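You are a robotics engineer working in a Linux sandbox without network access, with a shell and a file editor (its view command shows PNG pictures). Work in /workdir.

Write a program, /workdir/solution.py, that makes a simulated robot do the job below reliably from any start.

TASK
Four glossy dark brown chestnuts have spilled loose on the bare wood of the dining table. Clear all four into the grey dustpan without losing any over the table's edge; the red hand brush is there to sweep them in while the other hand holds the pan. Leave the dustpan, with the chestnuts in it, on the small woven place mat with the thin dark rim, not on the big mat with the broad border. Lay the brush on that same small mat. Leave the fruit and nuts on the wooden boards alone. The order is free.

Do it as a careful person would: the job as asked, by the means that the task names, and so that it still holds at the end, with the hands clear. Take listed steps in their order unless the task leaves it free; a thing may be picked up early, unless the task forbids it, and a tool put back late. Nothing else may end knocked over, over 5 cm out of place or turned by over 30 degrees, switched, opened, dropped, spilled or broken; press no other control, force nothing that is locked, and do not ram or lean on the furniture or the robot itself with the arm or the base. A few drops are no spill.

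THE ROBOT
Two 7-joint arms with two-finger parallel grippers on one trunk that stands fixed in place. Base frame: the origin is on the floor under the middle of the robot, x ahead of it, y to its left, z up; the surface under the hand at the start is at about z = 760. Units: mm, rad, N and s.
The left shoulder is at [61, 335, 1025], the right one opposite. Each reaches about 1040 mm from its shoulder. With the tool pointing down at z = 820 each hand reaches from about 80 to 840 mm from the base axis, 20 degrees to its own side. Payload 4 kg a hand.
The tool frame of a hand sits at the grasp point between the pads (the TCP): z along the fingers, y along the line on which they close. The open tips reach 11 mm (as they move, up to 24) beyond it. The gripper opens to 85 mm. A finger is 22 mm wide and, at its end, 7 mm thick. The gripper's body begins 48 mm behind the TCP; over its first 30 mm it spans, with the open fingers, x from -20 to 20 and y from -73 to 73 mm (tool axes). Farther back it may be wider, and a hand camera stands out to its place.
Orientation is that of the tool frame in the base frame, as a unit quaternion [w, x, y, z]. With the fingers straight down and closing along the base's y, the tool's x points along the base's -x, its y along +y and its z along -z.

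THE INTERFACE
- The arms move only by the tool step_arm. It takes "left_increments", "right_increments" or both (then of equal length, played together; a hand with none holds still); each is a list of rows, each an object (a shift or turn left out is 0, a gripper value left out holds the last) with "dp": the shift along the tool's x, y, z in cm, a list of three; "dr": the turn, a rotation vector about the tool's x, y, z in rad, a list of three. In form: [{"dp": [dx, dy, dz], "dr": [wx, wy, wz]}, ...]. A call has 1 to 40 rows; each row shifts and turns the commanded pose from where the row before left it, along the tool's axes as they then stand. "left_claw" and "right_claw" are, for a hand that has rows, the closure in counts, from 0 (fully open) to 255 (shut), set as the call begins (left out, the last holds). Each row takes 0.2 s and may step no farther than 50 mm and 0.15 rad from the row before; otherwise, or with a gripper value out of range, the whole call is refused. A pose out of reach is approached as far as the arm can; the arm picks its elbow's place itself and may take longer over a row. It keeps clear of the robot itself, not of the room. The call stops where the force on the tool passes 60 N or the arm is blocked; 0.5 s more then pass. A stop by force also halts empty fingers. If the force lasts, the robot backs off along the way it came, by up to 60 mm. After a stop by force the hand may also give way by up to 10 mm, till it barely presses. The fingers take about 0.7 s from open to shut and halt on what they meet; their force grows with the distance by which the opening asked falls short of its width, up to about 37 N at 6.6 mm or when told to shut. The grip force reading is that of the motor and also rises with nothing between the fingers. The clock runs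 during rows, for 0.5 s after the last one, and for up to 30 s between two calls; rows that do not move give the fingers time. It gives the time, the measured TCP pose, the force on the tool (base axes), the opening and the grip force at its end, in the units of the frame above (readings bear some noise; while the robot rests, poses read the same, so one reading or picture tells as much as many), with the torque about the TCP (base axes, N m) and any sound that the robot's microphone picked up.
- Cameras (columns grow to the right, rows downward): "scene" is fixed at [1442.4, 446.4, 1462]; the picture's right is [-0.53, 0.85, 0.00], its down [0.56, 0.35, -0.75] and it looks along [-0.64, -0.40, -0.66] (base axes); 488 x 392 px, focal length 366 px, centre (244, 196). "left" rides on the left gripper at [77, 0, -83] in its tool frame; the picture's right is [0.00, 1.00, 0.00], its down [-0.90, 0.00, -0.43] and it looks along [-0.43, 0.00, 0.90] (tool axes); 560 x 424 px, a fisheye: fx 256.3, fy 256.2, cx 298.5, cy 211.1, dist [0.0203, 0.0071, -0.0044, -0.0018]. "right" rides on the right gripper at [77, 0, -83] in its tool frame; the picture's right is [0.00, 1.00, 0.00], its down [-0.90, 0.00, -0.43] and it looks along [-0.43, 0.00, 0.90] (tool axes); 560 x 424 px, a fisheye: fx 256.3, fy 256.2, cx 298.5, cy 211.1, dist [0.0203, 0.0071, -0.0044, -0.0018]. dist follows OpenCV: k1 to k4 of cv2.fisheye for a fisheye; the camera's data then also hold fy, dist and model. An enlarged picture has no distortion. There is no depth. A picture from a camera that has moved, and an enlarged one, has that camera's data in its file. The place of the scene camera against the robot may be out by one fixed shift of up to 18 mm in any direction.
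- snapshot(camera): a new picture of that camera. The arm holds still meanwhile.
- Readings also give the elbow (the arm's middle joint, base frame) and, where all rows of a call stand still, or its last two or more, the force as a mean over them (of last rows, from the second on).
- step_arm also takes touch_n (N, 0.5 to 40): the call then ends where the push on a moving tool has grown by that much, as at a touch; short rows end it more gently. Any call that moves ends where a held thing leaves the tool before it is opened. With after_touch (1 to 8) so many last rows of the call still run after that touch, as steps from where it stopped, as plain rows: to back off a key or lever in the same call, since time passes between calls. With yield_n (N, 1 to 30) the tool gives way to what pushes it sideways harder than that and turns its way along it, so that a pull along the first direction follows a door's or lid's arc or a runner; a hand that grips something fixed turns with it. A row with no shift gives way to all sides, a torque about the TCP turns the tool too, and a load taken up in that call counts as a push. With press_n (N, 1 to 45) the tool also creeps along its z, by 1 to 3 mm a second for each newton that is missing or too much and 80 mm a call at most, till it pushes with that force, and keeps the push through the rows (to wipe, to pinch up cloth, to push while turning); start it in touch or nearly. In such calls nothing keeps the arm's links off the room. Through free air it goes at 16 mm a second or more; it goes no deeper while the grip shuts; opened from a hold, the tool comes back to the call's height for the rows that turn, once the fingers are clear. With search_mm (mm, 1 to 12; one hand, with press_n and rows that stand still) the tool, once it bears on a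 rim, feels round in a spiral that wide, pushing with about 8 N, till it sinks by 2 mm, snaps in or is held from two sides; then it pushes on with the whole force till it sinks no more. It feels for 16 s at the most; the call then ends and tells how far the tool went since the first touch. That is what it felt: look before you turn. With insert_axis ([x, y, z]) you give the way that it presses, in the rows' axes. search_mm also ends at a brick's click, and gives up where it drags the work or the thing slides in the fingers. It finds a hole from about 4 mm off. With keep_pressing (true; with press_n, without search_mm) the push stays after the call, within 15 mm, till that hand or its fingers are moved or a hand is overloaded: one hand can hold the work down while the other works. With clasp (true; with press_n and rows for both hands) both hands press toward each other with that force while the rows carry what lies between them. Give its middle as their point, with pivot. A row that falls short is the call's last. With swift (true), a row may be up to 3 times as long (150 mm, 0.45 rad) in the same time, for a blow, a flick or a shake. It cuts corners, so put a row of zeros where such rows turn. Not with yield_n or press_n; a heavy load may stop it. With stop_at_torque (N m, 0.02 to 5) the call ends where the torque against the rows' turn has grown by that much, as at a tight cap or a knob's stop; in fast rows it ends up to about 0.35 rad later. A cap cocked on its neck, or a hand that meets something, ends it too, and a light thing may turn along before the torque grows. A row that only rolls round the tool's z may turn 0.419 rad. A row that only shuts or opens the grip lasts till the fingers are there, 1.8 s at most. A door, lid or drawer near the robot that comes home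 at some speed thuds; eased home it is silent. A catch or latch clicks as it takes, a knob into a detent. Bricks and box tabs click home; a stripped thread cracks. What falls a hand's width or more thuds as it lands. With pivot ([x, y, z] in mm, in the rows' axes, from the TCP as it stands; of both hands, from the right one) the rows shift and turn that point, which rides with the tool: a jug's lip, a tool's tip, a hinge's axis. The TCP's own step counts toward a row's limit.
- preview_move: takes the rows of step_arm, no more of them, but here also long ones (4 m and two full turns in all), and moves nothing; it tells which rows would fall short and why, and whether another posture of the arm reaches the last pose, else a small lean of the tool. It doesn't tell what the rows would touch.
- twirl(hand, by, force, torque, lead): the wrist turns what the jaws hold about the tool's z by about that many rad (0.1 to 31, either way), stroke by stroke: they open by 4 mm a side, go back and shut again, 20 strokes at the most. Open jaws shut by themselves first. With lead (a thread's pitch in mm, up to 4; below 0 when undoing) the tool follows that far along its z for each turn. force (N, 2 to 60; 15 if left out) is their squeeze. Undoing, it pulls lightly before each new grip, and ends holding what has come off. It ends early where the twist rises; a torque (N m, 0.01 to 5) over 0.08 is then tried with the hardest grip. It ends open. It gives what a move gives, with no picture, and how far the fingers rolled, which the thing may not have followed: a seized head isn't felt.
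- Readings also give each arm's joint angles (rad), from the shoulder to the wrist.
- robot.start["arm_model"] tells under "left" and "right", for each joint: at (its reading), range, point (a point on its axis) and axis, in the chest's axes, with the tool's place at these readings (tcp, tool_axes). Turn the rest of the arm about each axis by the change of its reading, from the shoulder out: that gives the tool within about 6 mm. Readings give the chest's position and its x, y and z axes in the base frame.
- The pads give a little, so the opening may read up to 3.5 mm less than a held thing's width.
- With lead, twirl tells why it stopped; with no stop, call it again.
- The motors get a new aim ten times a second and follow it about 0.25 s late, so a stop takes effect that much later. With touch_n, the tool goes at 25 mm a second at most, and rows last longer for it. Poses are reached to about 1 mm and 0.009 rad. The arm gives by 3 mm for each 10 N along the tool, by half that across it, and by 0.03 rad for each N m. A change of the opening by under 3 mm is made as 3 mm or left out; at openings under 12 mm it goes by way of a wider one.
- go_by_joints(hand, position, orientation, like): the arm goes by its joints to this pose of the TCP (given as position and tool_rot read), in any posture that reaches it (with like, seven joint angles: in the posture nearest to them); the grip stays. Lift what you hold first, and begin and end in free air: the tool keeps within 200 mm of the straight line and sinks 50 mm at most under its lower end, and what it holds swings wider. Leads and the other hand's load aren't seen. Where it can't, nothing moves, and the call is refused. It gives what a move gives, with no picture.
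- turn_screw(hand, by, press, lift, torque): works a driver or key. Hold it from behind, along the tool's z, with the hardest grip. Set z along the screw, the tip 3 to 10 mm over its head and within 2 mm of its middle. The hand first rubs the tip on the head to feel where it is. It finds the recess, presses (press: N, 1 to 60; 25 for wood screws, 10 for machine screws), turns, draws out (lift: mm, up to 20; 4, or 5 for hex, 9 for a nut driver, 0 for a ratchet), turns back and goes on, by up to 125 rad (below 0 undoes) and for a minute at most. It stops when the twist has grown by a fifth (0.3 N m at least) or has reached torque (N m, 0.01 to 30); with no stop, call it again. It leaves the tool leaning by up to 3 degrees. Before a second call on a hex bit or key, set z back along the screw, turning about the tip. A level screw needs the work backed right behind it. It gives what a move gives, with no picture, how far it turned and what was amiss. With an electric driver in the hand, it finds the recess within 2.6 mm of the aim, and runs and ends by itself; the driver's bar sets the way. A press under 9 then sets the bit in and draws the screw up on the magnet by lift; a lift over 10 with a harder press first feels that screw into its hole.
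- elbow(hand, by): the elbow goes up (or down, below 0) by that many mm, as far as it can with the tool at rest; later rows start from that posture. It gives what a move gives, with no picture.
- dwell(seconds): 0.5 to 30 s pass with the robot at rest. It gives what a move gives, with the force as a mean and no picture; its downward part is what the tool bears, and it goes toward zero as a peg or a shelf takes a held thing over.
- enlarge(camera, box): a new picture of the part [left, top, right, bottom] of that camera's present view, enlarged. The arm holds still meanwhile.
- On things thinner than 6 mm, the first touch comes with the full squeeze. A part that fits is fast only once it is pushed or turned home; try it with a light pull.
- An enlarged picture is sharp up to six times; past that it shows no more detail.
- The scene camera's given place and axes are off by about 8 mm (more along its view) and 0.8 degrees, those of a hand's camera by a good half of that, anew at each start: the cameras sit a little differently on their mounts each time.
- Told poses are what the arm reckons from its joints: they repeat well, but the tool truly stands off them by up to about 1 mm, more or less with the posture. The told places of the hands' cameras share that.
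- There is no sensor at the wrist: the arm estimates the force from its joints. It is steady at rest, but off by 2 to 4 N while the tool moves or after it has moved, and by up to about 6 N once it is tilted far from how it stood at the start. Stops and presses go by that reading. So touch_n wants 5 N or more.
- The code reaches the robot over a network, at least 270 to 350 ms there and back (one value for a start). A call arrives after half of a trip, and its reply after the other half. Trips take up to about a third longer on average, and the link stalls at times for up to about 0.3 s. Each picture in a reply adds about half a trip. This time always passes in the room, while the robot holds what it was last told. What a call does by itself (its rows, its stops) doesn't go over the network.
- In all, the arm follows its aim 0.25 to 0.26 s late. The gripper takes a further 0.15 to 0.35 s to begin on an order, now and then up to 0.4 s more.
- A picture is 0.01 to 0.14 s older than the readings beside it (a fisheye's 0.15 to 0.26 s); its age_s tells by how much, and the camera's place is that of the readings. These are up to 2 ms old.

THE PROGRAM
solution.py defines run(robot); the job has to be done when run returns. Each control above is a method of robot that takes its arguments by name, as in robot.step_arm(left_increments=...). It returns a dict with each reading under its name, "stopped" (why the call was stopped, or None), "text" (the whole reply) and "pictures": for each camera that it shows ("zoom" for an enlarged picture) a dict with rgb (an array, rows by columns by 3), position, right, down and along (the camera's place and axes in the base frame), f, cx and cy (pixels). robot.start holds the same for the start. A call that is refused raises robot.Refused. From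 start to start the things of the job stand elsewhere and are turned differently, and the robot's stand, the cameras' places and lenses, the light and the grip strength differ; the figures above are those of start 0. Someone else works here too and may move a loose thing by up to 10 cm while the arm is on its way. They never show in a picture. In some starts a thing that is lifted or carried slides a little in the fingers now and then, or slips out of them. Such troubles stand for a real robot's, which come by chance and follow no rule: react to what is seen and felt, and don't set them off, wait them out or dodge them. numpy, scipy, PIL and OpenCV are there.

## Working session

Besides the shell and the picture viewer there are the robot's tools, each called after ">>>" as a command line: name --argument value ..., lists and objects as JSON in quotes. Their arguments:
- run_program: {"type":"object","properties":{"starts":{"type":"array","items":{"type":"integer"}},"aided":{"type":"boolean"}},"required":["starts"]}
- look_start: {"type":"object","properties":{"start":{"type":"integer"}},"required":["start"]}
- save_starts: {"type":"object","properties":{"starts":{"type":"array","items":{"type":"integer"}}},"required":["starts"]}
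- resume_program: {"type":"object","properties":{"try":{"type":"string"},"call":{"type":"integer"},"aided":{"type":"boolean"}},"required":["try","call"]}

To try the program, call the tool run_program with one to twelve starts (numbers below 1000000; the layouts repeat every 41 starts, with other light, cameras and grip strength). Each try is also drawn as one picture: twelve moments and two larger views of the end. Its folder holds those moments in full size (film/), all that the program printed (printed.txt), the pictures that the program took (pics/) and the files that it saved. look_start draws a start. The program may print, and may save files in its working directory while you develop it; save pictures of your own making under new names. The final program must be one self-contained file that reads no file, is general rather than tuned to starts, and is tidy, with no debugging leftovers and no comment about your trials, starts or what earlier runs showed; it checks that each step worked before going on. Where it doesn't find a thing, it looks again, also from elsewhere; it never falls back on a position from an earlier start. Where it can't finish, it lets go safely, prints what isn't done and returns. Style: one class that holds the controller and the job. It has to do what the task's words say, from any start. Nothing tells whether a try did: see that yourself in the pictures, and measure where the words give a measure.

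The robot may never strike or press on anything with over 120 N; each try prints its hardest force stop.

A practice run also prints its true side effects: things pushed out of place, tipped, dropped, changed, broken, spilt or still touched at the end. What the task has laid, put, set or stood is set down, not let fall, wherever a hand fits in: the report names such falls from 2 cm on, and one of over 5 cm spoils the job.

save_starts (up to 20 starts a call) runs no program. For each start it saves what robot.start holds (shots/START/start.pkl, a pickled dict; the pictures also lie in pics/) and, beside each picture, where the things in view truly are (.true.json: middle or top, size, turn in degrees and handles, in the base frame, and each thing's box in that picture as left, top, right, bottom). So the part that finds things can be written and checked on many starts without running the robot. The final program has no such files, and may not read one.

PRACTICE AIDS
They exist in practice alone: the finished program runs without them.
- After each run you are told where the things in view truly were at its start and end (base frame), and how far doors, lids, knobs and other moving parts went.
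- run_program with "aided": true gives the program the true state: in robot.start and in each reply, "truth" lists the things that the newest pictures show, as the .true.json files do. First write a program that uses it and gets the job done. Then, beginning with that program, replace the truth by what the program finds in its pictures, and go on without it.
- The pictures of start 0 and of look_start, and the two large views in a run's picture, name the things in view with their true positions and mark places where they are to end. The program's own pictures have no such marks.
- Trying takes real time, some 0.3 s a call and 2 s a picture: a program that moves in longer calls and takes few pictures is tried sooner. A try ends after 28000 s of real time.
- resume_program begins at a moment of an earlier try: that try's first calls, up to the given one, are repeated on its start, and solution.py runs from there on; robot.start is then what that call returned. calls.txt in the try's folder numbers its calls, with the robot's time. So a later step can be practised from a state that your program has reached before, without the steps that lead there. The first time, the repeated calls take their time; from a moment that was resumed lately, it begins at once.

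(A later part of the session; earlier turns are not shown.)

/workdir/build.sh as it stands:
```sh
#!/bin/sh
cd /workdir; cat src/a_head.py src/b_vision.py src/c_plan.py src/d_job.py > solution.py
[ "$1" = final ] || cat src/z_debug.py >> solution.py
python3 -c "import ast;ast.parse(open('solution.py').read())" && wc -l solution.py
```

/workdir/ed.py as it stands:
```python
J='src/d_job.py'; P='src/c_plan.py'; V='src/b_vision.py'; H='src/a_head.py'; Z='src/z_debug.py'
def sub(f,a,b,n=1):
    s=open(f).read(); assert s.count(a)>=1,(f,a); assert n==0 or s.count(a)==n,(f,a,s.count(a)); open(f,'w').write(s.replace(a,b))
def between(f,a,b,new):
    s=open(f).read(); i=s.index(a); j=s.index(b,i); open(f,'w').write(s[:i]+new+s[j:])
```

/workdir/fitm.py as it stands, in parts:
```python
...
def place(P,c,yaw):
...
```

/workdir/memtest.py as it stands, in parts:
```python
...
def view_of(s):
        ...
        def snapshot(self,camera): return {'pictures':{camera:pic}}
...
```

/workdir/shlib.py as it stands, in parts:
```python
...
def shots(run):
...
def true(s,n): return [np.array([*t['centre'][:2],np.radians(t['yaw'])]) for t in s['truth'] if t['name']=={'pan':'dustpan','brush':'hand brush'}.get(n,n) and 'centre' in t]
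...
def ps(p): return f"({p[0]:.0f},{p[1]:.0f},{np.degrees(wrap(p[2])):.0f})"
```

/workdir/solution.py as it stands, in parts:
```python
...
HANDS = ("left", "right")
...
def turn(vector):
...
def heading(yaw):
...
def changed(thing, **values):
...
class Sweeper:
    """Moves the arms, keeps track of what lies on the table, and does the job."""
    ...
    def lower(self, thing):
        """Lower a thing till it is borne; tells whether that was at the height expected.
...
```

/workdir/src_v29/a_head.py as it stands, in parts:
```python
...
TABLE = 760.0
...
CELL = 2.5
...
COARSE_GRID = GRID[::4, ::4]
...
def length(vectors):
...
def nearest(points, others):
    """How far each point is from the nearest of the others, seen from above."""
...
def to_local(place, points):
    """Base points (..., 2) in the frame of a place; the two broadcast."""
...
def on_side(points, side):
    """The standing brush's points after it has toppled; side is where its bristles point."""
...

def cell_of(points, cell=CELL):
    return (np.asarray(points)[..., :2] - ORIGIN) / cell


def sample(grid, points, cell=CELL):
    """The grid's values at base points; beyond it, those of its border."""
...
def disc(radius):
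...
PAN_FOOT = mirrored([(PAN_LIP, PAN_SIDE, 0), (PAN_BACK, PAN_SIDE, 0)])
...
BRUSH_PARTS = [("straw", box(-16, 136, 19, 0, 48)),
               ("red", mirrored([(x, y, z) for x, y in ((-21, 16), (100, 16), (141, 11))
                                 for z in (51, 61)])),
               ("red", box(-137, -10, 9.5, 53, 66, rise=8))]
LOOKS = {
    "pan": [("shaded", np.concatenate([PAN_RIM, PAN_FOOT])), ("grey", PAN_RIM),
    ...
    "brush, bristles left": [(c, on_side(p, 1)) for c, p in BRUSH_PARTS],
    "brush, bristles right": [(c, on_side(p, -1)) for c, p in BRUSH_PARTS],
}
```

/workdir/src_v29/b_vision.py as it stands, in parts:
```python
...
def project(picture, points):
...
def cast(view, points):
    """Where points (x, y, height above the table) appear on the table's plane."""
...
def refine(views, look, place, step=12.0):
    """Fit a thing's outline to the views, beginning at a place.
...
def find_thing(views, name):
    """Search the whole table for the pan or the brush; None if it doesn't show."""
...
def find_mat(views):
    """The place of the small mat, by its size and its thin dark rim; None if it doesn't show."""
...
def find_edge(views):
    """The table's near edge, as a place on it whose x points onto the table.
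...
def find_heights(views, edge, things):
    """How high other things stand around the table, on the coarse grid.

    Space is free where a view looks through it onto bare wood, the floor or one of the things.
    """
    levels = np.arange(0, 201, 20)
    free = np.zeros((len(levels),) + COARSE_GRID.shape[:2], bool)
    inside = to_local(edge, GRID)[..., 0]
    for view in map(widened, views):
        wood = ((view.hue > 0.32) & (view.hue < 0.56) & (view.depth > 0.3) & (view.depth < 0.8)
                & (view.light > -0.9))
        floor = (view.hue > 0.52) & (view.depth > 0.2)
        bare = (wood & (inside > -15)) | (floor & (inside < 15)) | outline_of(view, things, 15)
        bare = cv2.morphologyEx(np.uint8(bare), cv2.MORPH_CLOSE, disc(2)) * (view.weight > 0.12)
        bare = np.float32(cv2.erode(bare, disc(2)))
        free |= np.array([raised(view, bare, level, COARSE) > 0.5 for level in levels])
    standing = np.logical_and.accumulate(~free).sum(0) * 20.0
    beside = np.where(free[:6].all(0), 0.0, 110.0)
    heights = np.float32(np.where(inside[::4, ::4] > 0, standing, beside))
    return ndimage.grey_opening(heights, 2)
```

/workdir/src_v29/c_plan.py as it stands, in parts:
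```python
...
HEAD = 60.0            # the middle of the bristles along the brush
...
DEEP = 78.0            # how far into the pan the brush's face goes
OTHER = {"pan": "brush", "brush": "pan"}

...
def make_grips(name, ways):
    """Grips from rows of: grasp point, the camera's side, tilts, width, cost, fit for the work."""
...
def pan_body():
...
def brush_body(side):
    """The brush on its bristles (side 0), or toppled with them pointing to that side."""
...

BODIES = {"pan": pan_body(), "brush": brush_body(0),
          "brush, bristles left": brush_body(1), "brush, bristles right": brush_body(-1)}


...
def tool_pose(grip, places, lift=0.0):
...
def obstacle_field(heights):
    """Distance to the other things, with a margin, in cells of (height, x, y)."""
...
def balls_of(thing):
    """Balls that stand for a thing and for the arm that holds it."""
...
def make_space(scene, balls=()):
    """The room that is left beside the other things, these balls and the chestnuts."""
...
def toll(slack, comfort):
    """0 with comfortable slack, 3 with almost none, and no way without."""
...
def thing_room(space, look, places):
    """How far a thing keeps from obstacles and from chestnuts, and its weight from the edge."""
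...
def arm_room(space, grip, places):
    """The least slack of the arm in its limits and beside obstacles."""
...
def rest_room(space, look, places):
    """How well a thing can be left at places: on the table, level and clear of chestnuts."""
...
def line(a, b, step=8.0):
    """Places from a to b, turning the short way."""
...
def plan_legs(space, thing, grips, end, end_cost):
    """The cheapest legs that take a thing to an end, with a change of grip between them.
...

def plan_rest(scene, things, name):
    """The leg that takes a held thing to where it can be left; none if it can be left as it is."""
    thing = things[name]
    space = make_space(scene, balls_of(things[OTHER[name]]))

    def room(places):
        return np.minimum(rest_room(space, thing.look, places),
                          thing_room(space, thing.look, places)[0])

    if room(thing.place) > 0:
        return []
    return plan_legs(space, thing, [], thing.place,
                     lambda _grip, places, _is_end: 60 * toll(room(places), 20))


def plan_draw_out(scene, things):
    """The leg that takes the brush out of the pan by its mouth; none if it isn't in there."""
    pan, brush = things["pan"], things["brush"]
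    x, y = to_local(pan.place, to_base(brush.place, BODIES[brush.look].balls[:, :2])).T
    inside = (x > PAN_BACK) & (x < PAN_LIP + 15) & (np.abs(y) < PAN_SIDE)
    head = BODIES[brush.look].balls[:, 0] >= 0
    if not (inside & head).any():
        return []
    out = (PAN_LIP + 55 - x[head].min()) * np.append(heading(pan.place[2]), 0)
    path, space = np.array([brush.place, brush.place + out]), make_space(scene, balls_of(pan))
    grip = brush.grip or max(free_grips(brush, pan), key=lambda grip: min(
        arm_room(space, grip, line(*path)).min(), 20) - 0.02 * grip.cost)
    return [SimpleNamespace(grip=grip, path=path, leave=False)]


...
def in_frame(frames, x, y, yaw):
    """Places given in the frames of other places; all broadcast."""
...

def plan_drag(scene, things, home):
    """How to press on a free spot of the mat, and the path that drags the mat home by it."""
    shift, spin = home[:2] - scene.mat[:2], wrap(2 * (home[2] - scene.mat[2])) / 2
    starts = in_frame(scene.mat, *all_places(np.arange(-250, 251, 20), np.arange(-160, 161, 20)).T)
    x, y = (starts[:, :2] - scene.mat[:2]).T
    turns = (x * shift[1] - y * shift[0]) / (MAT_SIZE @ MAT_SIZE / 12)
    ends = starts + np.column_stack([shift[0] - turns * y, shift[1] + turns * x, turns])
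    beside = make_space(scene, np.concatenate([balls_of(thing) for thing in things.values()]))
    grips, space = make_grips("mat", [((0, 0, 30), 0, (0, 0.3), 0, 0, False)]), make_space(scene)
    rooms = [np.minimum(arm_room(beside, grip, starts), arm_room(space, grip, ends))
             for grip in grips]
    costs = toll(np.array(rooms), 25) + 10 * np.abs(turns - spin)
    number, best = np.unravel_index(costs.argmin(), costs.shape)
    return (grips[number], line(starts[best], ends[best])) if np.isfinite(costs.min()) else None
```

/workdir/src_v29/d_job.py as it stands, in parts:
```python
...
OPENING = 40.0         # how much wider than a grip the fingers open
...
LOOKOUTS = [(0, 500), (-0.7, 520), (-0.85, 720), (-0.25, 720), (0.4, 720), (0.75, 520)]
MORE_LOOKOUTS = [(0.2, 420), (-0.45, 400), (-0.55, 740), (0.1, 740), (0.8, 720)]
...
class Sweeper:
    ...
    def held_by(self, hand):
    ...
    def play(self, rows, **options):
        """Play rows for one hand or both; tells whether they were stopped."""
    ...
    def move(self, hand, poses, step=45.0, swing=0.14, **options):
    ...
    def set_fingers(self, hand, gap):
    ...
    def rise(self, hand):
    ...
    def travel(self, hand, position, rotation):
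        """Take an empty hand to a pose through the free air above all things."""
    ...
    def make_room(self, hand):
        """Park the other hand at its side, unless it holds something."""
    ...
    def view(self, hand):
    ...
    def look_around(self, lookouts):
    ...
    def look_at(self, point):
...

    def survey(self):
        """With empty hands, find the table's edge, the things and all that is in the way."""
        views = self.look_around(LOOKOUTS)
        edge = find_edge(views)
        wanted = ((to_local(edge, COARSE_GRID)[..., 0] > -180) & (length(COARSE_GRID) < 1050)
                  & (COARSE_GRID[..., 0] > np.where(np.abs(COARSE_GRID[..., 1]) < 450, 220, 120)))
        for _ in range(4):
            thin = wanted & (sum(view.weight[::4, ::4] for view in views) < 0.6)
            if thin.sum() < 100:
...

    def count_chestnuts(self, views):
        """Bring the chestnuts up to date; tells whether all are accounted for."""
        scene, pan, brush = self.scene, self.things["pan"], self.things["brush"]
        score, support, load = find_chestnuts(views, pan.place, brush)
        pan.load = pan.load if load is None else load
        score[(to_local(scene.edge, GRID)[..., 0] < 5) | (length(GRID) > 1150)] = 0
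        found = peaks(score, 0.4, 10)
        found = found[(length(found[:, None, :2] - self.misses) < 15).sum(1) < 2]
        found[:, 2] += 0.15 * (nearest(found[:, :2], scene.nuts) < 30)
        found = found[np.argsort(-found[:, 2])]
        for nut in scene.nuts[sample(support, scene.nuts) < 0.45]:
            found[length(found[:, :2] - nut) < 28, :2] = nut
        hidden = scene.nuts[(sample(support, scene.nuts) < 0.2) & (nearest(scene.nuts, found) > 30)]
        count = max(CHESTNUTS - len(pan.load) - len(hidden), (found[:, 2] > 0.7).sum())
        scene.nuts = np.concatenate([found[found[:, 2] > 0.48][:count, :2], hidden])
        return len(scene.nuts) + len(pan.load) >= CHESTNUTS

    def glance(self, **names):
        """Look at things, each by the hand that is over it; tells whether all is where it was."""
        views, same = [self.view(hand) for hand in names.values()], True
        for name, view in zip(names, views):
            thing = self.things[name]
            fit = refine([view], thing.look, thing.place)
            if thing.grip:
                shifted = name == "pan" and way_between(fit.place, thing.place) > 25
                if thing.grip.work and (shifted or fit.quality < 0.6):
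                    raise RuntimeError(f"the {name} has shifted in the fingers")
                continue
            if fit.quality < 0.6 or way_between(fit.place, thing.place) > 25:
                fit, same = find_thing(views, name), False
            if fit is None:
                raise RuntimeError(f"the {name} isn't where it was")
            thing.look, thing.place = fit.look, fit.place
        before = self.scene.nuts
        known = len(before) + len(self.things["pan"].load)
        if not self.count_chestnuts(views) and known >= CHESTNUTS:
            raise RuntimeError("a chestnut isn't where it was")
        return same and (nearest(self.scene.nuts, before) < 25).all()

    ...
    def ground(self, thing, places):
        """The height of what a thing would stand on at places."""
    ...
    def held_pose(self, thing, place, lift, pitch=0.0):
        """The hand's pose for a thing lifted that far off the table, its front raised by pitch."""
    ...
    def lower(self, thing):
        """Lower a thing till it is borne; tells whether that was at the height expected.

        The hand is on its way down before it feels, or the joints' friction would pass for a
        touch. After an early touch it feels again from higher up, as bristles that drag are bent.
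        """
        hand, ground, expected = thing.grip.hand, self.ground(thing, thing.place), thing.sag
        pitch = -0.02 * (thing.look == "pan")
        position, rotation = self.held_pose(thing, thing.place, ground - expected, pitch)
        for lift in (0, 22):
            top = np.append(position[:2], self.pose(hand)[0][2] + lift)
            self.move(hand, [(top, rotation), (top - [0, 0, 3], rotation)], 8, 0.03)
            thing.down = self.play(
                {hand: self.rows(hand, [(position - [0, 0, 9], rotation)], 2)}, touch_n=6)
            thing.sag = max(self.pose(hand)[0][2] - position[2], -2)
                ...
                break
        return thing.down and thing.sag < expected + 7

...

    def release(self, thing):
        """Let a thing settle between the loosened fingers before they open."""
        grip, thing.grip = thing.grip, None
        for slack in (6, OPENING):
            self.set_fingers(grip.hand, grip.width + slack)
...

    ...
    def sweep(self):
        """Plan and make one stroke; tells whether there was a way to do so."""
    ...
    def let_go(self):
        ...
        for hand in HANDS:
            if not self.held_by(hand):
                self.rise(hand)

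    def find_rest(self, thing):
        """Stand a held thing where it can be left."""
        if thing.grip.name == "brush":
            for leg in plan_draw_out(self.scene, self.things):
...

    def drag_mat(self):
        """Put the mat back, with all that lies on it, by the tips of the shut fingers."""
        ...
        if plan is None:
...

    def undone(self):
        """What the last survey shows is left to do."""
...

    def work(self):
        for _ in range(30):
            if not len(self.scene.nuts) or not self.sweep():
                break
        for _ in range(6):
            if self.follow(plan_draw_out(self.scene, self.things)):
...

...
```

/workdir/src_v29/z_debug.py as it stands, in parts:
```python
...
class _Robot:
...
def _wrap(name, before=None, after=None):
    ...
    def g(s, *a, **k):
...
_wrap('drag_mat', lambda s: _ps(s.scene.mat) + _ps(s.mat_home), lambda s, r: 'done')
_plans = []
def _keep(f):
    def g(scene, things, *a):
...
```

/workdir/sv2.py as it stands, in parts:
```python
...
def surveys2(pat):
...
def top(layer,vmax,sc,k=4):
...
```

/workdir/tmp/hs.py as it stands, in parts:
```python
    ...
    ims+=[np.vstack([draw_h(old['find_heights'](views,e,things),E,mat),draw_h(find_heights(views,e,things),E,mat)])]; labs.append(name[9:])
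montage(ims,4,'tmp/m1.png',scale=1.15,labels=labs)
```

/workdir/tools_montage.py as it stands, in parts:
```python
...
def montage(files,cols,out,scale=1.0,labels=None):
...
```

```bash
cd /workdir; cat > tmp/x.py <<'EOF'
from ed import *
# --- looks
sub(H,'''def cell_of(points, cell=CELL):''','''def on_back(points):
    """The standing brush's points after it has rolled onto its back."""
    return np.stack([points[:, 0], -points[:, 1], 68.5 - 0.054 * points[:, 0] - points[:, 2]], -1)


def cell_of(points, cell=CELL):''')
sub(H,'''    "brush, bristles right": [(c, on_side(p, -1)) for c, p in BRUSH_PARTS],
''','''    "brush, bristles right": [(c, on_side(p, -1)) for c, p in BRUSH_PARTS],
    UPTURNED: [(c, on_back(p)) for c, p in BRUSH_PARTS[::-1]],
''')
sub(H,'''LOOKS = {''','''UPTURNED = "brush, bristles up"
LOOKS = {''')
sub(V,'''        floor = (view.hue > 0.52) & (view.depth > 0.2)
''','''        floor = np.where(view.depth > 0.2, view.hue > 0.52, view.light < -0.3)
''')
sub(V,'''    Space is free where a view looks through it onto bare wood, the floor or one of the things.
''','''    Space is free where a view looks through it onto bare wood, one of the things, the floor
    or the robot's dark stand.
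''')
sub(P,'''BODIES = {"pan": pan_body(), "brush": brush_body(0),
          "brush, bristles left": brush_body(1), "brush, bristles right": brush_body(-1)}
''','''BODIES = {"pan": pan_body(), "brush": brush_body(0), UPTURNED: brush_body(0),
          "brush, bristles left": brush_body(1), "brush, bristles right": brush_body(-1)}
FINGERTIPS = make_grips("nothing", [((0, 0, 30), 0, (0, 0.3), 0, 0, False)])
''')
sub(P,'''    grips, space = make_grips("mat", [((0, 0, 30), 0, (0, 0.3), 0, 0, False)]), make_space(scene)
    rooms = [np.minimum(arm_room(beside, grip, starts), arm_room(space, grip, ends))
             for grip in grips]
    costs = toll(np.array(rooms), 25) + 10 * np.abs(turns - spin)
    number, best = np.unravel_index(costs.argmin(), costs.shape)
    return (grips[number], line(starts[best], ends[best])) if np.isfinite(costs.min()) else None
''','''    return best_push((beside, make_space(scene)), starts, ends, 10 * np.abs(turns - spin))


def plan_topple(scene, things):
    """How to push the upturned brush by its bristles, so that it falls on a side with room."""
    brush, space = things["brush"], make_space(scene, balls_of(things["pan"]))
    side, yaw = (axis.ravel() for axis in np.meshgrid([1, -1], np.arange(24) * np.pi / 12))
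    starts, ends = (in_frame(brush.place, HEAD, y * side, yaw) for y in (-50, 25))
    room = np.min(thing_room(space, "brush", in_frame(brush.place, 0, 50 * side, 0)), 0)
    return best_push((space, space), starts, ends, toll(room + 15, 60))
''')
sub(P,'''def plan_drag(scene, things, home):''','''def best_push(spaces, starts, ends, extra):
    """The fingertips and the path of the cheapest of these pushes; None if none can be made."""
    rooms = [np.minimum(arm_room(spaces[0], grip, starts), arm_room(spaces[1], grip, ends))
             for grip in FINGERTIPS]
    costs = toll(np.array(rooms), 25) + extra
    if not np.isfinite(costs).any():
        return None
    number, best = np.unravel_index(costs.argmin(), costs.shape)
    return FINGERTIPS[number], line(starts[best], ends[best])


def plan_drag(scene, things, home):''')
between(P,'def plan_rest(scene, things, name):','def plan_draw_out','''def plan_rest(scene, things, name):
    """The leg that takes a held thing to where it can be left; none if it can be left as it is.

    A brush that has drooped may fall over, so it gets room on both sides if there is any.
    """
    thing = things[name]
    space = make_space(scene, balls_of(things[OTHER[name]]))
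    for spare in (50, 0) if thing.look == "brush" and thing.sag > DROOP else (0,):
        def room(places):
            spots = np.array([in_frame(places, 0, y, 0) for y in (-spare, 0, spare)])
            return np.minimum(rest_room(space, thing.look, spots),
                              thing_room(space, thing.look, spots)[0]).min(0)

        legs = [] if room(thing.place) > 0 else plan_legs(
            space, thing, [], thing.place, lambda _grip, spots, _is_end: 60 * toll(room(spots), 20))
        if legs is not None:
            return legs
    return None


''')
sub(P,'''OTHER = {"pan"''','''DROOP = 7.0            # a held thing that touches down this much early has slid in the fingers
OTHER = {"pan"''')
sub(J,'thing.sag < expected + 7','thing.sag < expected + DROOP')
# --- survey
between(J,'    def survey(self):','    def count_chestnuts','''    def look_closer(self, views, wanted, enough, cells):
        """Add views while so many wanted cells show with less than enough weight."""
        count = len(views)
        for _ in range(4):
            thin = wanted & (sum(view.weight[::4, ::4] for view in views) < enough)
            if thin.sum() < cells:
                break
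            density = cv2.GaussianBlur(np.float32(thin), (0, 0), 10) * thin
            point = COARSE_GRID.reshape(-1, 2)[density.argmax()]
            views.append(self.look_at(point))
            wanted = wanted & (length(COARSE_GRID - point) > 150)
        return len(views) > count

    def survey(self):
        """With empty hands, find the table's edge, the things and all that is in the way."""
        views = self.look_around(LOOKOUTS)
        x, y = np.moveaxis(COARSE_GRID, -1, 0)
        inland = to_local(find_edge(views), COARSE_GRID)[..., 0]
        within = (length(COARSE_GRID) < 1050) & (x > np.where(np.abs(y) < 450, 220, 120))
        self.look_closer(views, within & (inland > -180), 0.6, 100)
        for again in (True, False):
            mat, fits = find_mat(views), {name: find_thing(views, name) for name in OTHER}
            missing = [name for name, found in {"mat": mat, **fits}.items() if found is None]
            if not missing:
                self.things = {name: SimpleNamespace(look=fit.look, place=fit.place, grip=None,
                                                     load=np.zeros((0, 2)))
                               for name, fit in fits.items()}
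                self.scene = SimpleNamespace(edge=find_edge(views), mat=mat, refused=self.refused,
                                             nuts=np.zeros((0, 2)))
                self.mat_home = self.mat_home if self.slipped else mat
                if self.count_chestnuts(views) or not again:
                    break
            if not again:
                raise RuntimeError("can't find the " + " or the ".join(missing))
            views += self.look_around(MORE_LOOKOUTS)
        heights, apart = self.heights(views), nearest(COARSE_GRID, self.scene.nuts)
        doubtful = within & (inland > -100) & (apart < np.where(heights > 0, 280, 20))
        if self.look_closer(views, doubtful, 1.5, 3):
            self.count_chestnuts(views)
            heights = self.heights(views)
        self.scene.field = obstacle_field(heights)

    def heights(self, views):
        known = [(thing.look, thing.place) for thing in self.things.values()]
        known += [("chestnut", (*nut, 0)) for nut in self.scene.nuts] + [("mat", self.scene.mat)]
        return find_heights(views, self.scene.edge, known)

''')
sub(J,'''        hidden = scene.nuts[(sample(support, scene.nuts) < 0.2) & (nearest(scene.nuts, found) > 30)]
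''','''        unclear = (support < 0.2) | (cv2.dilate(score, disc(3)) > 0.25)
        hidden = scene.nuts[sample(unclear, scene.nuts) & (nearest(scene.nuts, found) > 30)]
''')
sub(J,'''            if fit is None:
                raise RuntimeError(f"the {name} isn't where it was")''','''            if fit is None or fit.look == UPTURNED:
                raise RuntimeError(f"the {name} isn't as it was")''')
# --- release
sub(J,'''        """Let a thing settle between the loosened fingers before they open."""
        grip, thing.grip = thing.grip, None
''','''        """Level a thing that has drooped, and let it settle between the loosened fingers."""
        if thing.sag > DROOP:
            self.level(thing)
        grip, thing.grip = thing.grip, None
''')
sub(J,'''    def release(self, thing):''','''    def level(self, thing):
        """Turn a drooped thing about its end on the table, till it stands flat."""
        hand, body = thing.grip.hand, BODIES[thing.look]
        ends = (PAN_FOOT if thing.look == "pan" else body.foot)[:, 0] - thing.grip.point[0]
        lever = ends.max() if body.middle[0, 0] > thing.grip.point[0] else ends.min()
        if thing.sag < 0.25 * abs(lever) and thing.grip.width > 10:
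            lift = self.ground(thing, thing.place) - thing.sag
            pose = self.held_pose(thing, thing.place, lift + 1, thing.sag / lever)
            self.play({hand: self.rows(hand, [pose], 2)}, touch_n=10)

    def release(self, thing):''')
# --- pushes
between(J,'    def drag_mat(self):','    def undone','''    def poke(self, plan, lift):
        """Bring the shut fingers to the start of a push; gives the hand and the push's poses."""
        if plan is None:
            raise RuntimeError("there is no room for the fingertips")
        grip, path = plan
        hand, (position, rotation) = grip.hand, tool_pose(grip, path[0], lift)
        self.make_room(hand)
        self.travel(hand, position + [0, 0, 150], rotation)
        self.set_fingers(hand, 0)
        self.move(hand, [(position + [0, 0, 70], rotation)])
        self.move(hand, [(position, rotation)], 5, touch_n=8)
        return hand, [tool_pose(grip, place, lift) for place in path]

    def drag_mat(self):
        """Put the mat back, with all that lies on it, by the tips of the shut fingers."""
        hand, poses = self.poke(plan_drag(self.scene, self.things, self.mat_home), 8)
        start, rotation = poses[0]
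        if self.play({hand: self.rows(hand, [(start - [0, 0, 23], rotation)], 2)}, touch_n=6):
            sunk = [0, 0, self.pose(hand)[0][2] - start[2]]
            rows = self.rows(hand, [(spot + sunk, axes) for spot, axes in poses])
            self.play({hand: [{}] * 10 + rows}, press_n=35)

    def topple_brush(self):
        """Tip the upturned brush onto its side, where it can sweep."""
        hand, poses = self.poke(plan_topple(self.scene, self.things), 38)
        self.move(hand, poses, 4, touch_n=12)

''')
sub(J,'''    def work(self):
''','''    def work(self):
        if self.things["brush"].look == UPTURNED:
            self.topple_brush()
            return
''')
sub(J,'''            if not self.held_by(hand):
                self.rise(hand)

    def find_rest''','''            if not self.held_by(hand):
                self.rise(hand)
                if self.reading[hand + "_finger_gap"] < OPENING:
                    self.set_fingers(hand, 85)

    def find_rest''')
sub(Z,"_plans = []","_wrap('level', lambda s, t: f'{t.sag:.0f}', lambda s, r, t: f\"z {s.pose(t.grip.hand)[0][2]:.0f}\")\n_wrap('topple_brush', lambda s: '', lambda s, r: 'done')\n_plans = []")
EOF
python3 - < tmp/x.py; ./build.sh; cat > tmp/x.py <<'EOF'
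from sv2 import *
for run,a,b in (('029_start8222',155,174),('029_start8222',192,212)):
    S=shots(run); V=[view_of(S[c]) for c in sorted(S) if a<c<=b]
    t0=time.time(); f=find_thing(V,'brush'); print(run,len(V),f and (f.look,ps(f.place),f.quality,f.seen,f.total),time.time()-t0)
    for look in LOOKS:
        if look.startswith('brush'):
            f=refine(V,look,np.array([781,79,np.radians(19)])); print('   ',f.look,ps(f.place),round(f.quality,2),round(f.seen),round(f.total))
EOF
python3 - < tmp/x.py; grep -n "find the brush" runs/019_start1044/log.txt | head -3; grep -n "let_go" runs/019_start1044/log.txt | tail -8
```

```text
1847 solution.py
029_start8222 12 ('brush, bristles up', '(779,78,21)', np.float64(0.9026341116072858), np.float64(13390.135192871094), np.float64(1933.8228454589844)) 2.716245174407959
    brush (640,33,19) -0.29 31941 -1459
    brush, bristles left (764,92,17) 0.17 23344 634
    brush, bristles right (778,52,23) 0.18 23402 682
    brush, bristles up (782,71,15) 0.83 13632 1820
029_start8222 12 ('brush, bristles up', '(780,78,21)', np.float64(0.9070170533792726), np.float64(13461.848449707031), np.float64(1953.6201782226562)) 2.651796817779541
    brush (638,34,18) -0.27 31871 -1366
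    brush, bristles left (764,92,17) 0.17 23429 624
    brush, bristles right (774,51,22) 0.18 23353 690
    brush, bristles up (784,72,15) 0.83 13525 1800
59:[602 c250] EXC in survey RuntimeError("can't find the brush") | pan(753,-129,-90) brush(576,-297,-45) nuts (435,-322) (512,-330) (358,-685) (632,-42) load 
62:[675 c288] EXC in survey RuntimeError("can't find the brush") | pan(753,-129,-90) brush(576,-297,-45) nuts (435,-322) (512,-330) (358,-685) (632,-42) load 
65:[751 c326] EXC in survey RuntimeError("can't find the brush") | pan(753,-129,-90) brush(576,-297,-45) nuts (435,-322) (512,-330) (358,-685) (632,-42) load 
20:[202 c74] let_go 
28:[276 c107] let_go 
36:[349 c140] let_go 
56:[524 c209] let_go 
60:[602 c250] let_go 
63:[675 c288] let_go 
66:[751 c326] let_go 
69:[827 c364] let_go 
```

```bash
cd /workdir; cat > tmp/x.py <<'EOF'
from sv2 import *
S=shots('019_start1044'); V=[view_of(S[c]) for c in sorted(S) if 209<c<=232]
f=find_thing(V,'brush'); print(len(V),f and (f.look,ps(f.place),round(f.quality,2)), [ps(p) for c in sorted(S) if 209<c<215 for p in true(S[c],'brush')][:1])
ims=[]
for name,L,sc in surveys2('02[79]_*'):
    if not name.endswith(('#1','#2')): continue
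    V=[view_of(s) for s in L]
    f=find_thing(V,'brush')
    Hh=find_heights(V,sc.edge,sc.things)
    x,y=np.moveaxis(COARSE_GRID,-1,0); inland=to_local(sc.edge,COARSE_GRID)[...,0]
    within=(length(COARSE_GRID)<1050)&(x>np.where(np.abs(y)<450,220,120)); apart=nearest(COARSE_GRID,sc.nuts)
    d=within&(inland>-100)&(apart<np.where(Hh>0,280,20))&(sum(v.weight[::4,::4] for v in V)<1.5)
    print(name,f.look==sc.things[1][0],round(f.quality,2),'doubt',d.sum(),end=' | ')
    if name.endswith('#1'): im=top(Hh,220,sc,2); cv2.putText(im,name[9:],(5,20),0,.6,(0,0,0),2); ims.append(im)
montage(ims,4,'tmp/m1.png',1)
EOF
python3 - < tmp/x.py
```

```text
13 ('brush, bristles up', '(650,-319,-23)', np.float64(0.81)) ['(642,-320,-22)']
027_start4102#1 True 0.78 doubt 0 | 027_start4102#2 True 0.91 doubt 0 | 027_start4105#1 True 0.83 doubt 0 | 027_start4105#2 True 0.91 doubt 0 | 027_start4109#1 True 0.83 doubt 0 | 027_start4109#2 True 0.91 doubt 0 | 027_start4114#1 True 0.77 doubt 0 | 027_start4114#2 True 0.9 doubt 0 | 027_start4118#1 True 0.81 doubt 1 | 027_start4118#2 True 0.88 doubt 0 | 027_start4123#1 True 0.78 doubt 2 | 027_start4123#2 True 0.84 doubt 1 | 027_start4138#1 True 0.81 doubt 0 | 027_start4138#2 True 0.89 doubt 0 | 027_start4140#1 True 0.77 doubt 0 | 027_start4140#2 True 0.65 doubt 0 | 029_start8206#1 True 0.85 doubt 0 | 029_start8206#2 True 0.82 doubt 0 | 029_start8212#1 True 0.8 doubt 0 | 029_start8212#2 True 0.89 doubt 0 | 029_start8217#1 True 0.83 doubt 168 | 029_start8217#2 True 0.81 doubt 316 | 029_start8219#1 True 0.69 doubt 25 | 029_start8219#2 True 0.89 doubt 38 | 029_start8222#1 True 0.89 doubt 147 | 029_start8222#2 True 0.83 doubt 167 | 029_start8224#1 True 0.84 doubt 152 | 029_start8224#2 True 0.96 doubt 59 | 029_start8225#1 True 0.87 doubt 0 | 029_start8225#2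 True 0.92 doubt 0 | 029_start8229#1 True 0.77 doubt 0 | 029_start8229#2 True 0.91 doubt 0 | 
```

View /workdir/tmp/m1.png

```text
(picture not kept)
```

```bash
cd /workdir; cat > tmp/x.py <<'EOF'
from sv2 import *
name,L,sc=next(surveys2('029_start8219')); V=[view_of(s) for s in L]
Hh=find_heights(V,sc.edge,sc.things); inland=to_local(sc.edge,COARSE_GRID)[...,0]
m=(Hh>0)&(length(COARSE_GRID-[360,-320])<70); print(COARSE_GRID[m].tolist(), inland[m])
p=COARSE_GRID[m].mean(0); ims=[]
for s,v in zip(L,V):
    im=s['pic']['rgb'][...,::-1].copy(); o=''
    for h in range(0,101,20):
        u,w=project(s['pic'],np.array([[*p,TABLE+h]])); cv2.circle(im,(int(u[0]),int(w[0])),2,(0,255,0) if h else (0,0,255),-1)
        q=cast(v,np.array([*p,h])); o+=f" | {float(sample(v.weight,q)):.2f} h{float(sample(v.hue,q)):.2f} in{to_local(sc.edge,q)[0]:.0f}"
    if sample(v.weight,p)>0: print(s['call'],s['hand'],o); ims.append(im)
montage(ims,3,'tmp/m1.png',0.9)
EOF
python3 - < tmp/x.py
```

```text
[[310.0, -350.0], [310.0, -340.0], [320.0, -350.0], [320.0, -340.0], [320.0, -330.0], [330.0, -340.0], [330.0, -330.0], [330.0, -320.0], [340.0, -340.0], [340.0, -330.0], [340.0, -320.0], [340.0, -310.0], [350.0, -330.0], [350.0, -320.0], [350.0, -310.0], [360.0, -320.0], [360.0, -310.0]] [-15.6 -22.6  -8.5 -15.6 -22.6  -8.5 -15.6 -22.6  -1.4  -8.5 -15.6 -22.6  -1.4  -8.5 -15.6  -1.4  -8.5]
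4 right  | 0.76 h0.67 in-13 | 0.74 h0.67 in-21 | 0.00 h0.67 in-30 | 0.00 h0.66 in-41 | 0.00 h0.67 in-52 | 0.00 h0.67 in-64
6 left  | 0.65 h0.65 in-13 | 0.63 h0.60 in-8 | 0.61 h0.53 in-3 | 0.58 h0.40 in3 | 0.33 h0.35 in9 | 0.16 h0.34 in17
```

View /workdir/tmp/m1.png

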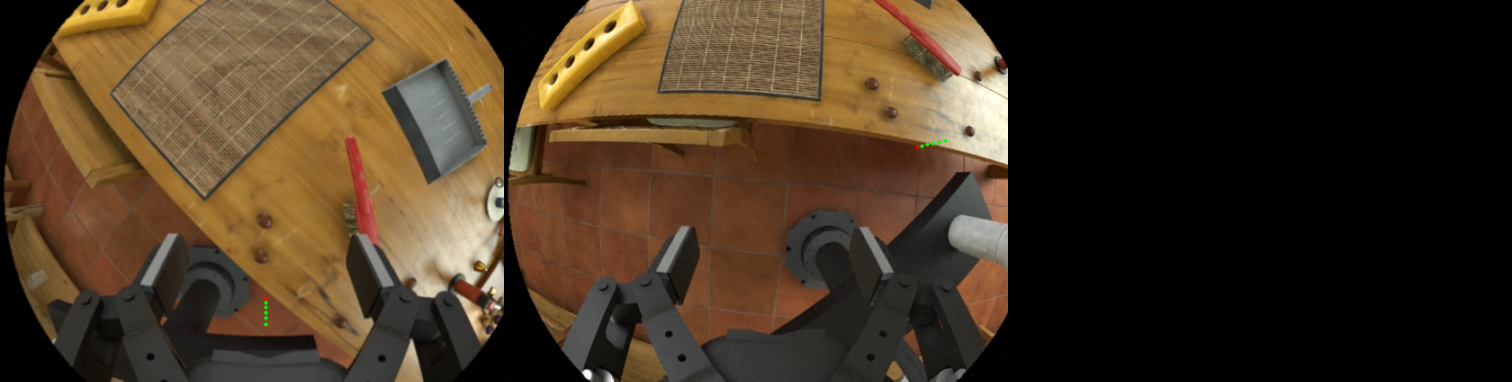

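```bash
cd /workdir; cat > tmp/x.py <<'EOF'
from ed import *
sub(V,'''        floor = np.where(view.depth > 0.2, view.hue > 0.52, view.light < -0.3)
''','''        floor = (view.hue > 0.52) & (view.depth > 0.2)
''')
sub(V,'''    Space is free where a view looks through it onto bare wood, one of the things, the floor
    or the robot's dark stand.
''','''    Space is free where a view looks through it onto bare wood, the floor or one of the things.
''')
EOF
python3 - < tmp/x.py
cat > tmp/probe.py <<'EOF'


def run(robot):
    r = _Robot(robot); s = r.job = Sweeper(r)
    def truth(tag, hand="right"):
        o = robot.snapshot(camera=hand)
        t = [t for t in o["truth"] if "centre" in t and t["name"] == "hand brush"]
        print(tag, round(s.reading["time_s"]), [(np.round(t["centre"]).tolist(), t["yaw"], t.get("tilt")) for t in t]); return t[0] if t else None
    for h in HANDS: s.set_fingers(h, 62); s.rise(h)
    s.survey()
    grip = [g for g in BODIES["brush"].grips if g.hand == "right" and g.tilt == 0.7][0]
    home = np.array([800.0, 60, 0.3]); b = s.things["brush"]
    s.scene.nuts = np.zeros((0, 2))
    level = Sweeper.level
    for k, use in enumerate([1, 1, 1, 1, 0, 0, 0, 0]):
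        Sweeper.level = level if use else (lambda s, t: None)
        s.travel("right", *[(p - 110 * R[:, 2] + [0, 0, 50], R) for p, R in [tool_pose(grip, b.place)]][0])
        t = truth("before")
        if t is None or t["centre"][2] < 795: break
        b.place = np.array([*t["centre"][:2], np.radians(t["yaw"])])
        p, R = tool_pose(grip, b.place); pitch = 0.1 + 0.02 * (k % 4)
        R = turn(np.append(-pitch * heading(b.place[2] + np.pi / 2), 0)) @ R
        s.set_fingers("right", 62); s.move("right", [(p + [0, 0, 55], R)]); s.move("right", [(p, R)], 8); s.set_fingers("right", 0)
        b.grip, b.sag, b.down = changed(grip), 0.0, False
        lift = 185 * pitch - 3
        s.move("right", [s.held_pose(b, b.place, lift)], 5, 0.03)
        to = np.array([860.0, 40 + 50 * (k % 2), 0.3])
        s.move("right", [s.held_pose(b, q, lift) for q in line(b.place, to, 18)])
        b.sag = lift; s.move("right", [s.held_pose(b, to, 11)], 8)
        s.lower(b); print("level" if use else "plain", "pitch", round(pitch, 2), "sag", round(b.sag, 1)); truth(" down")
        if use: s.level(b); truth(" levelled"); print("  z", s.pose("right")[0][2], s.reading["right_ft_force"], s.reading["stopped"]); b.sag = 0
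        s.release(b)
    truth("end")
EOF
./build.sh; cat tmp/probe.py >> solution.py
```

```text
1846 solution.py
```

>>> resume_program --try "029_start8222" --call 148 --aided true

```text
start 8222: the program ran to its end; ended at 655 s after 167 calls; force stops 0; side effects: none; picture: runs/031_start8222/film.png
truly, at the start (base frame, mm): chestnut middle [544.0, 323.0, 769.0], turned 144.0 degrees; dustpan top [774.0, 676.0, 765.0], turned -144.0 degrees; chestnut middle [431.0, 397.0, 770.0], turned 60.0 degrees; chestnut middle [764.0, 146.0, 769.0], turned -176.0 degrees; chestnut middle [710.0, 317.0, 769.0], turned -103.0 degrees; dustpan middle [805.0, 699.0, 792.0], turned -144.0 degrees; bamboo place mat middle [410.0, 806.0, 762.0], turned 135.0 degrees; hand brush middle [420.0, 508.0, 799.0], turned 48.0 degrees
truly, at the end (base frame, mm): chestnut middle [544.0, 323.0, 769.0], turned 144.0 degrees; dustpan top [641.0, 495.0, 765.0], turned -60.0 degrees; chestnut middle [431.0, 397.0, 770.0], turned 60.0 degrees; chestnut middle [764.0, 146.0, 769.0], turned -176.0 degrees; chestnut middle [644.0, 444.0, 774.0], turned -150.0 degrees; dustpan middle [622.0, 528.0, 792.0], turned -60.0 degrees; bamboo place mat middle [410.0, 806.0, 762.0], turned 135.0 degrees; hand brush middle [859.0, 89.0, 799.0], turned 17.0 degrees; torch spark button middle [997.0, 244.0, 908.0], slid to -0.0 (shut 0.0, open 4.0); torch gas valve middle [1015.0, 264.0, 887.0], turned to 0.0 degrees (shut 0.0, open 90.0); cook's torch middle [1025.0, 230.0, 832.0], turned 65.0 degrees
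truly, parts that move: torch spark button slides from 0 (shut) to 4 (open) mm: -0 at the start, -0 to -0 on the way, -0 at the end; torch gas valve turns from 0 (shut) to 90 (open) degrees: 0 at the start, 0 to 0 on the way, 0 at the end
before 400 [([811.0, 28.0, 799.0], 15.0, 0)]
level pitch 0.1 sag 2.3
 down 420 [([860.0, 40.0, 799.0], 17.0, 0)]
 levelled 422 [([860.0, 39.0, 799.0], 17.0, 0)]
  z 824.4 [0.6, -0.3, 3.4] None
before 433 [([860.0, 39.0, 799.0], 17.0, 0)]
level pitch 0.12 sag 2.3
 down 453 [([859.0, 89.0, 799.0], 17.0, 0)]
 levelled 455 [([858.0, 89.0, 799.0], 17.0, 0)]
  z 824.3 [1.5, 0.2, 1.9] None
before 465 [([858.0, 88.0, 799.0], 17.0, 0)]
level pitch 0.14 sag 2.9
 down 486 [([859.0, 39.0, 799.0], 17.0, 0)]
 levelled 488 [([859.0, 40.0, 799.0], 17.0, 1)]
  z 824.6 [0.7, -0.5, 3.7] None
before 498 [([859.0, 39.0, 799.0], 17.0, 0)]
level pitch 0.16 sag 2.6
 down 520 [([858.0, 88.0, 799.0], 17.0, 0)]
 levelled 522 [([858.0, 89.0, 799.0], 17.0, 0)]
  z 824.6 [2.4, -1.1, 3.0] None
before 534 [([859.0, 88.0, 799.0], 17.0, 0)]
plain pitch 0.1 sag 1.9
 down 554 [([859.0, 39.0, 799.0], 17.0, 0)]
before 564 [([859.0, 39.0, 799.0], 17.0, 0)]
plain pitch 0.12 sag 2.0
 down 584 [([860.0, 89.0, 799.0], 17.0, 0)]
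before 595 [([859.0, 89.0, 799.0], 17.0, 0)]
plain pitch 0.14 sag 2.5
 down 615 [([860.0, 39.0, 799.0], 17.0, 0)]
before 626 [([860.0, 39.0, 799.0], 17.0, 0)]
plain pitch 0.16 sag 2.9
 down 647 [([859.0, 89.0, 799.0], 17.0, 0)]
end 654 [([859.0, 89.0, 799.0], 17.0, 0)]
```

```bash
cd /workdir; python3 lg.py 027_start4140 | grep -E "c1[34][0-9]|c15[0-2]" | cut -c1-160; sed -n '/^14[5-9] /p' runs/027_start4140/moves.txt
cat > tmp/probe.py <<'EOF'


def run(robot):
    s = Sweeper(robot)
    def show(tag):
        o = robot.snapshot(camera="right")
        print(tag, s.reading["time_s"], s.reading["right_position"], s.reading["right_ft_force"], s.reading["right_finger_gap"], (s.reading.get("stopped") or "")[:40], [(np.round(t["centre"],1).tolist(), t["yaw"], t.get("tilt")) for t in o["truth"] if "centre" in t and t["name"] == "hand brush"])
    show("held")
    p, R = s.pose("right"); s.play({"right": s.rows("right", [(np.append(p[:2], 823), R)], 2)}, touch_n=12); show("pressed")
    s.set_fingers("right", 28); s.set_fingers("right", 62)
    p, R = s.pose("right"); s.play({"right": s.rows("right", [(p + [0, 0, 60], R)])}); show("end")
EOF
cat src/a_head.py src/b_vision.py src/c_plan.py src/d_job.py tmp/probe.py > solution.py
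```

```text
[319 c135] carry brush (688,-26,0)
[319 c135] stroke sag 0.8
[319 c137] follow b
[327 c140] carry brush (595,-253,-30)
[337 c144] lower WRONG sag 10.1
[337 c144] EXC in follow RuntimeError('the brush has slid in the fingers or stands on something') | pan(750,201,-90) brush(594,-253,-30) nuts (648,-222) (662,-5
[337 c144] let_go
[342 c147] carry brush (550,-375,-30)
[346 c149] lower ok sag 7.8
146 339.6 r14.6 right 6  [551.8, -229.1, 863.5] F [-1.1, 1.7, -2.8] [-0.17, -0.02, 0.24] 22.1 
147 342.4 r18.8 right 10  [507.2, -350.2, 843.9] F [1.2, 1.7, -0.9] [-0.28, 0.52, 0.2] 22.1 
148 343.8 r8.7 right 3  [507.2, -351.0, 839.8] F [0.9, 0.6, -1.4] [-0.14, 0.33, 0.27] 22.1 
149 346.4 r18.6 right 15 6 [507.9, -350.5, 829.8] F [-1.9, 1.7, 2.4] [-0.32, -0.22, 0.14] 22.1 stopped in row 9 (right hand): the force on the to
```

>>> resume_program --try "027_start4140" --call 149 --aided true

```text
start 4140: the program ran to its end; ended at 357 s after 7 calls; force stops 0; side effects: dustpan is still touched; picture: runs/032_start4140/film.png
truly, at the start (base frame, mm): chestnut middle [642.0, -216.0, 769.0], turned 126.0 degrees; dustpan top [1007.0, -61.0, 765.0], turned -176.0 degrees; chestnut middle [527.0, -290.0, 770.0], turned 143.0 degrees; chestnut middle [760.0, -324.0, 769.0], turned 121.0 degrees; chestnut middle [659.0, -536.0, 769.0], turned 98.0 degrees; dustpan middle [1045.0, -58.0, 792.0], turned -176.0 degrees; bamboo place mat middle [810.0, 280.0, 762.0], turned 90.0 degrees; hand brush middle [603.0, -15.0, 799.0], turned -5.0 degrees
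truly, at the end (base frame, mm): chestnut middle [642.0, -216.0, 769.0], turned 126.0 degrees; dustpan top [750.0, 155.0, 768.0], turned -90.0 degrees; chestnut middle [527.0, -290.0, 770.0], turned 143.0 degrees; chestnut middle [760.0, 136.0, 777.0], turned 121.0 degrees; chestnut middle [659.0, -536.0, 769.0], turned 98.0 degrees; dustpan middle [750.0, 193.0, 795.0], turned -90.0 degrees; bamboo place mat middle [810.0, 280.0, 762.0], turned 90.0 degrees; hand brush middle [546.0, -372.0, 799.0], turned -30.0 degrees; torch spark button middle [827.0, -532.0, 908.0], slid to -0.0 (shut 0.0, open 4.0); cook's torch middle [838.0, -562.0, 832.0], turned 20.0 degrees; torch gas valve middle [855.0, -531.0, 887.0], turned to 0.0 degrees (shut 0.0, open 90.0); dining chair middle [651.0, 490.0, 430.0], turned 90.0 degrees
truly, parts that move: torch spark button slides from 0 (shut) to 4 (open) mm: -0 at the start, -0 to -0 on the way, -0 at the end; torch gas valve turns from 0 (shut) to 90 (open) degrees: 0 at the start, 0 to 0 on the way, 0 at the end
held 346.4 [508.0, -350.6, 829.8] [-1.9, 1.7, 2.4] 22.1 stopped in row 9 (right hand): the force [([545.0, -372.0, 804.0], -30.0, 2)]
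pressed 348.7 [507.7, -350.4, 824.9] [-1.0, 0.5, 6.2] 22.1  [([546.0, -372.0, 800.0], -30.0, 1)]
end 356.4 [509.0, -350.6, 882.7] [-0.1, 1.0, 0.9] 61.9  [([546.0, -372.0, 799.0], -30.0, 0)]
```

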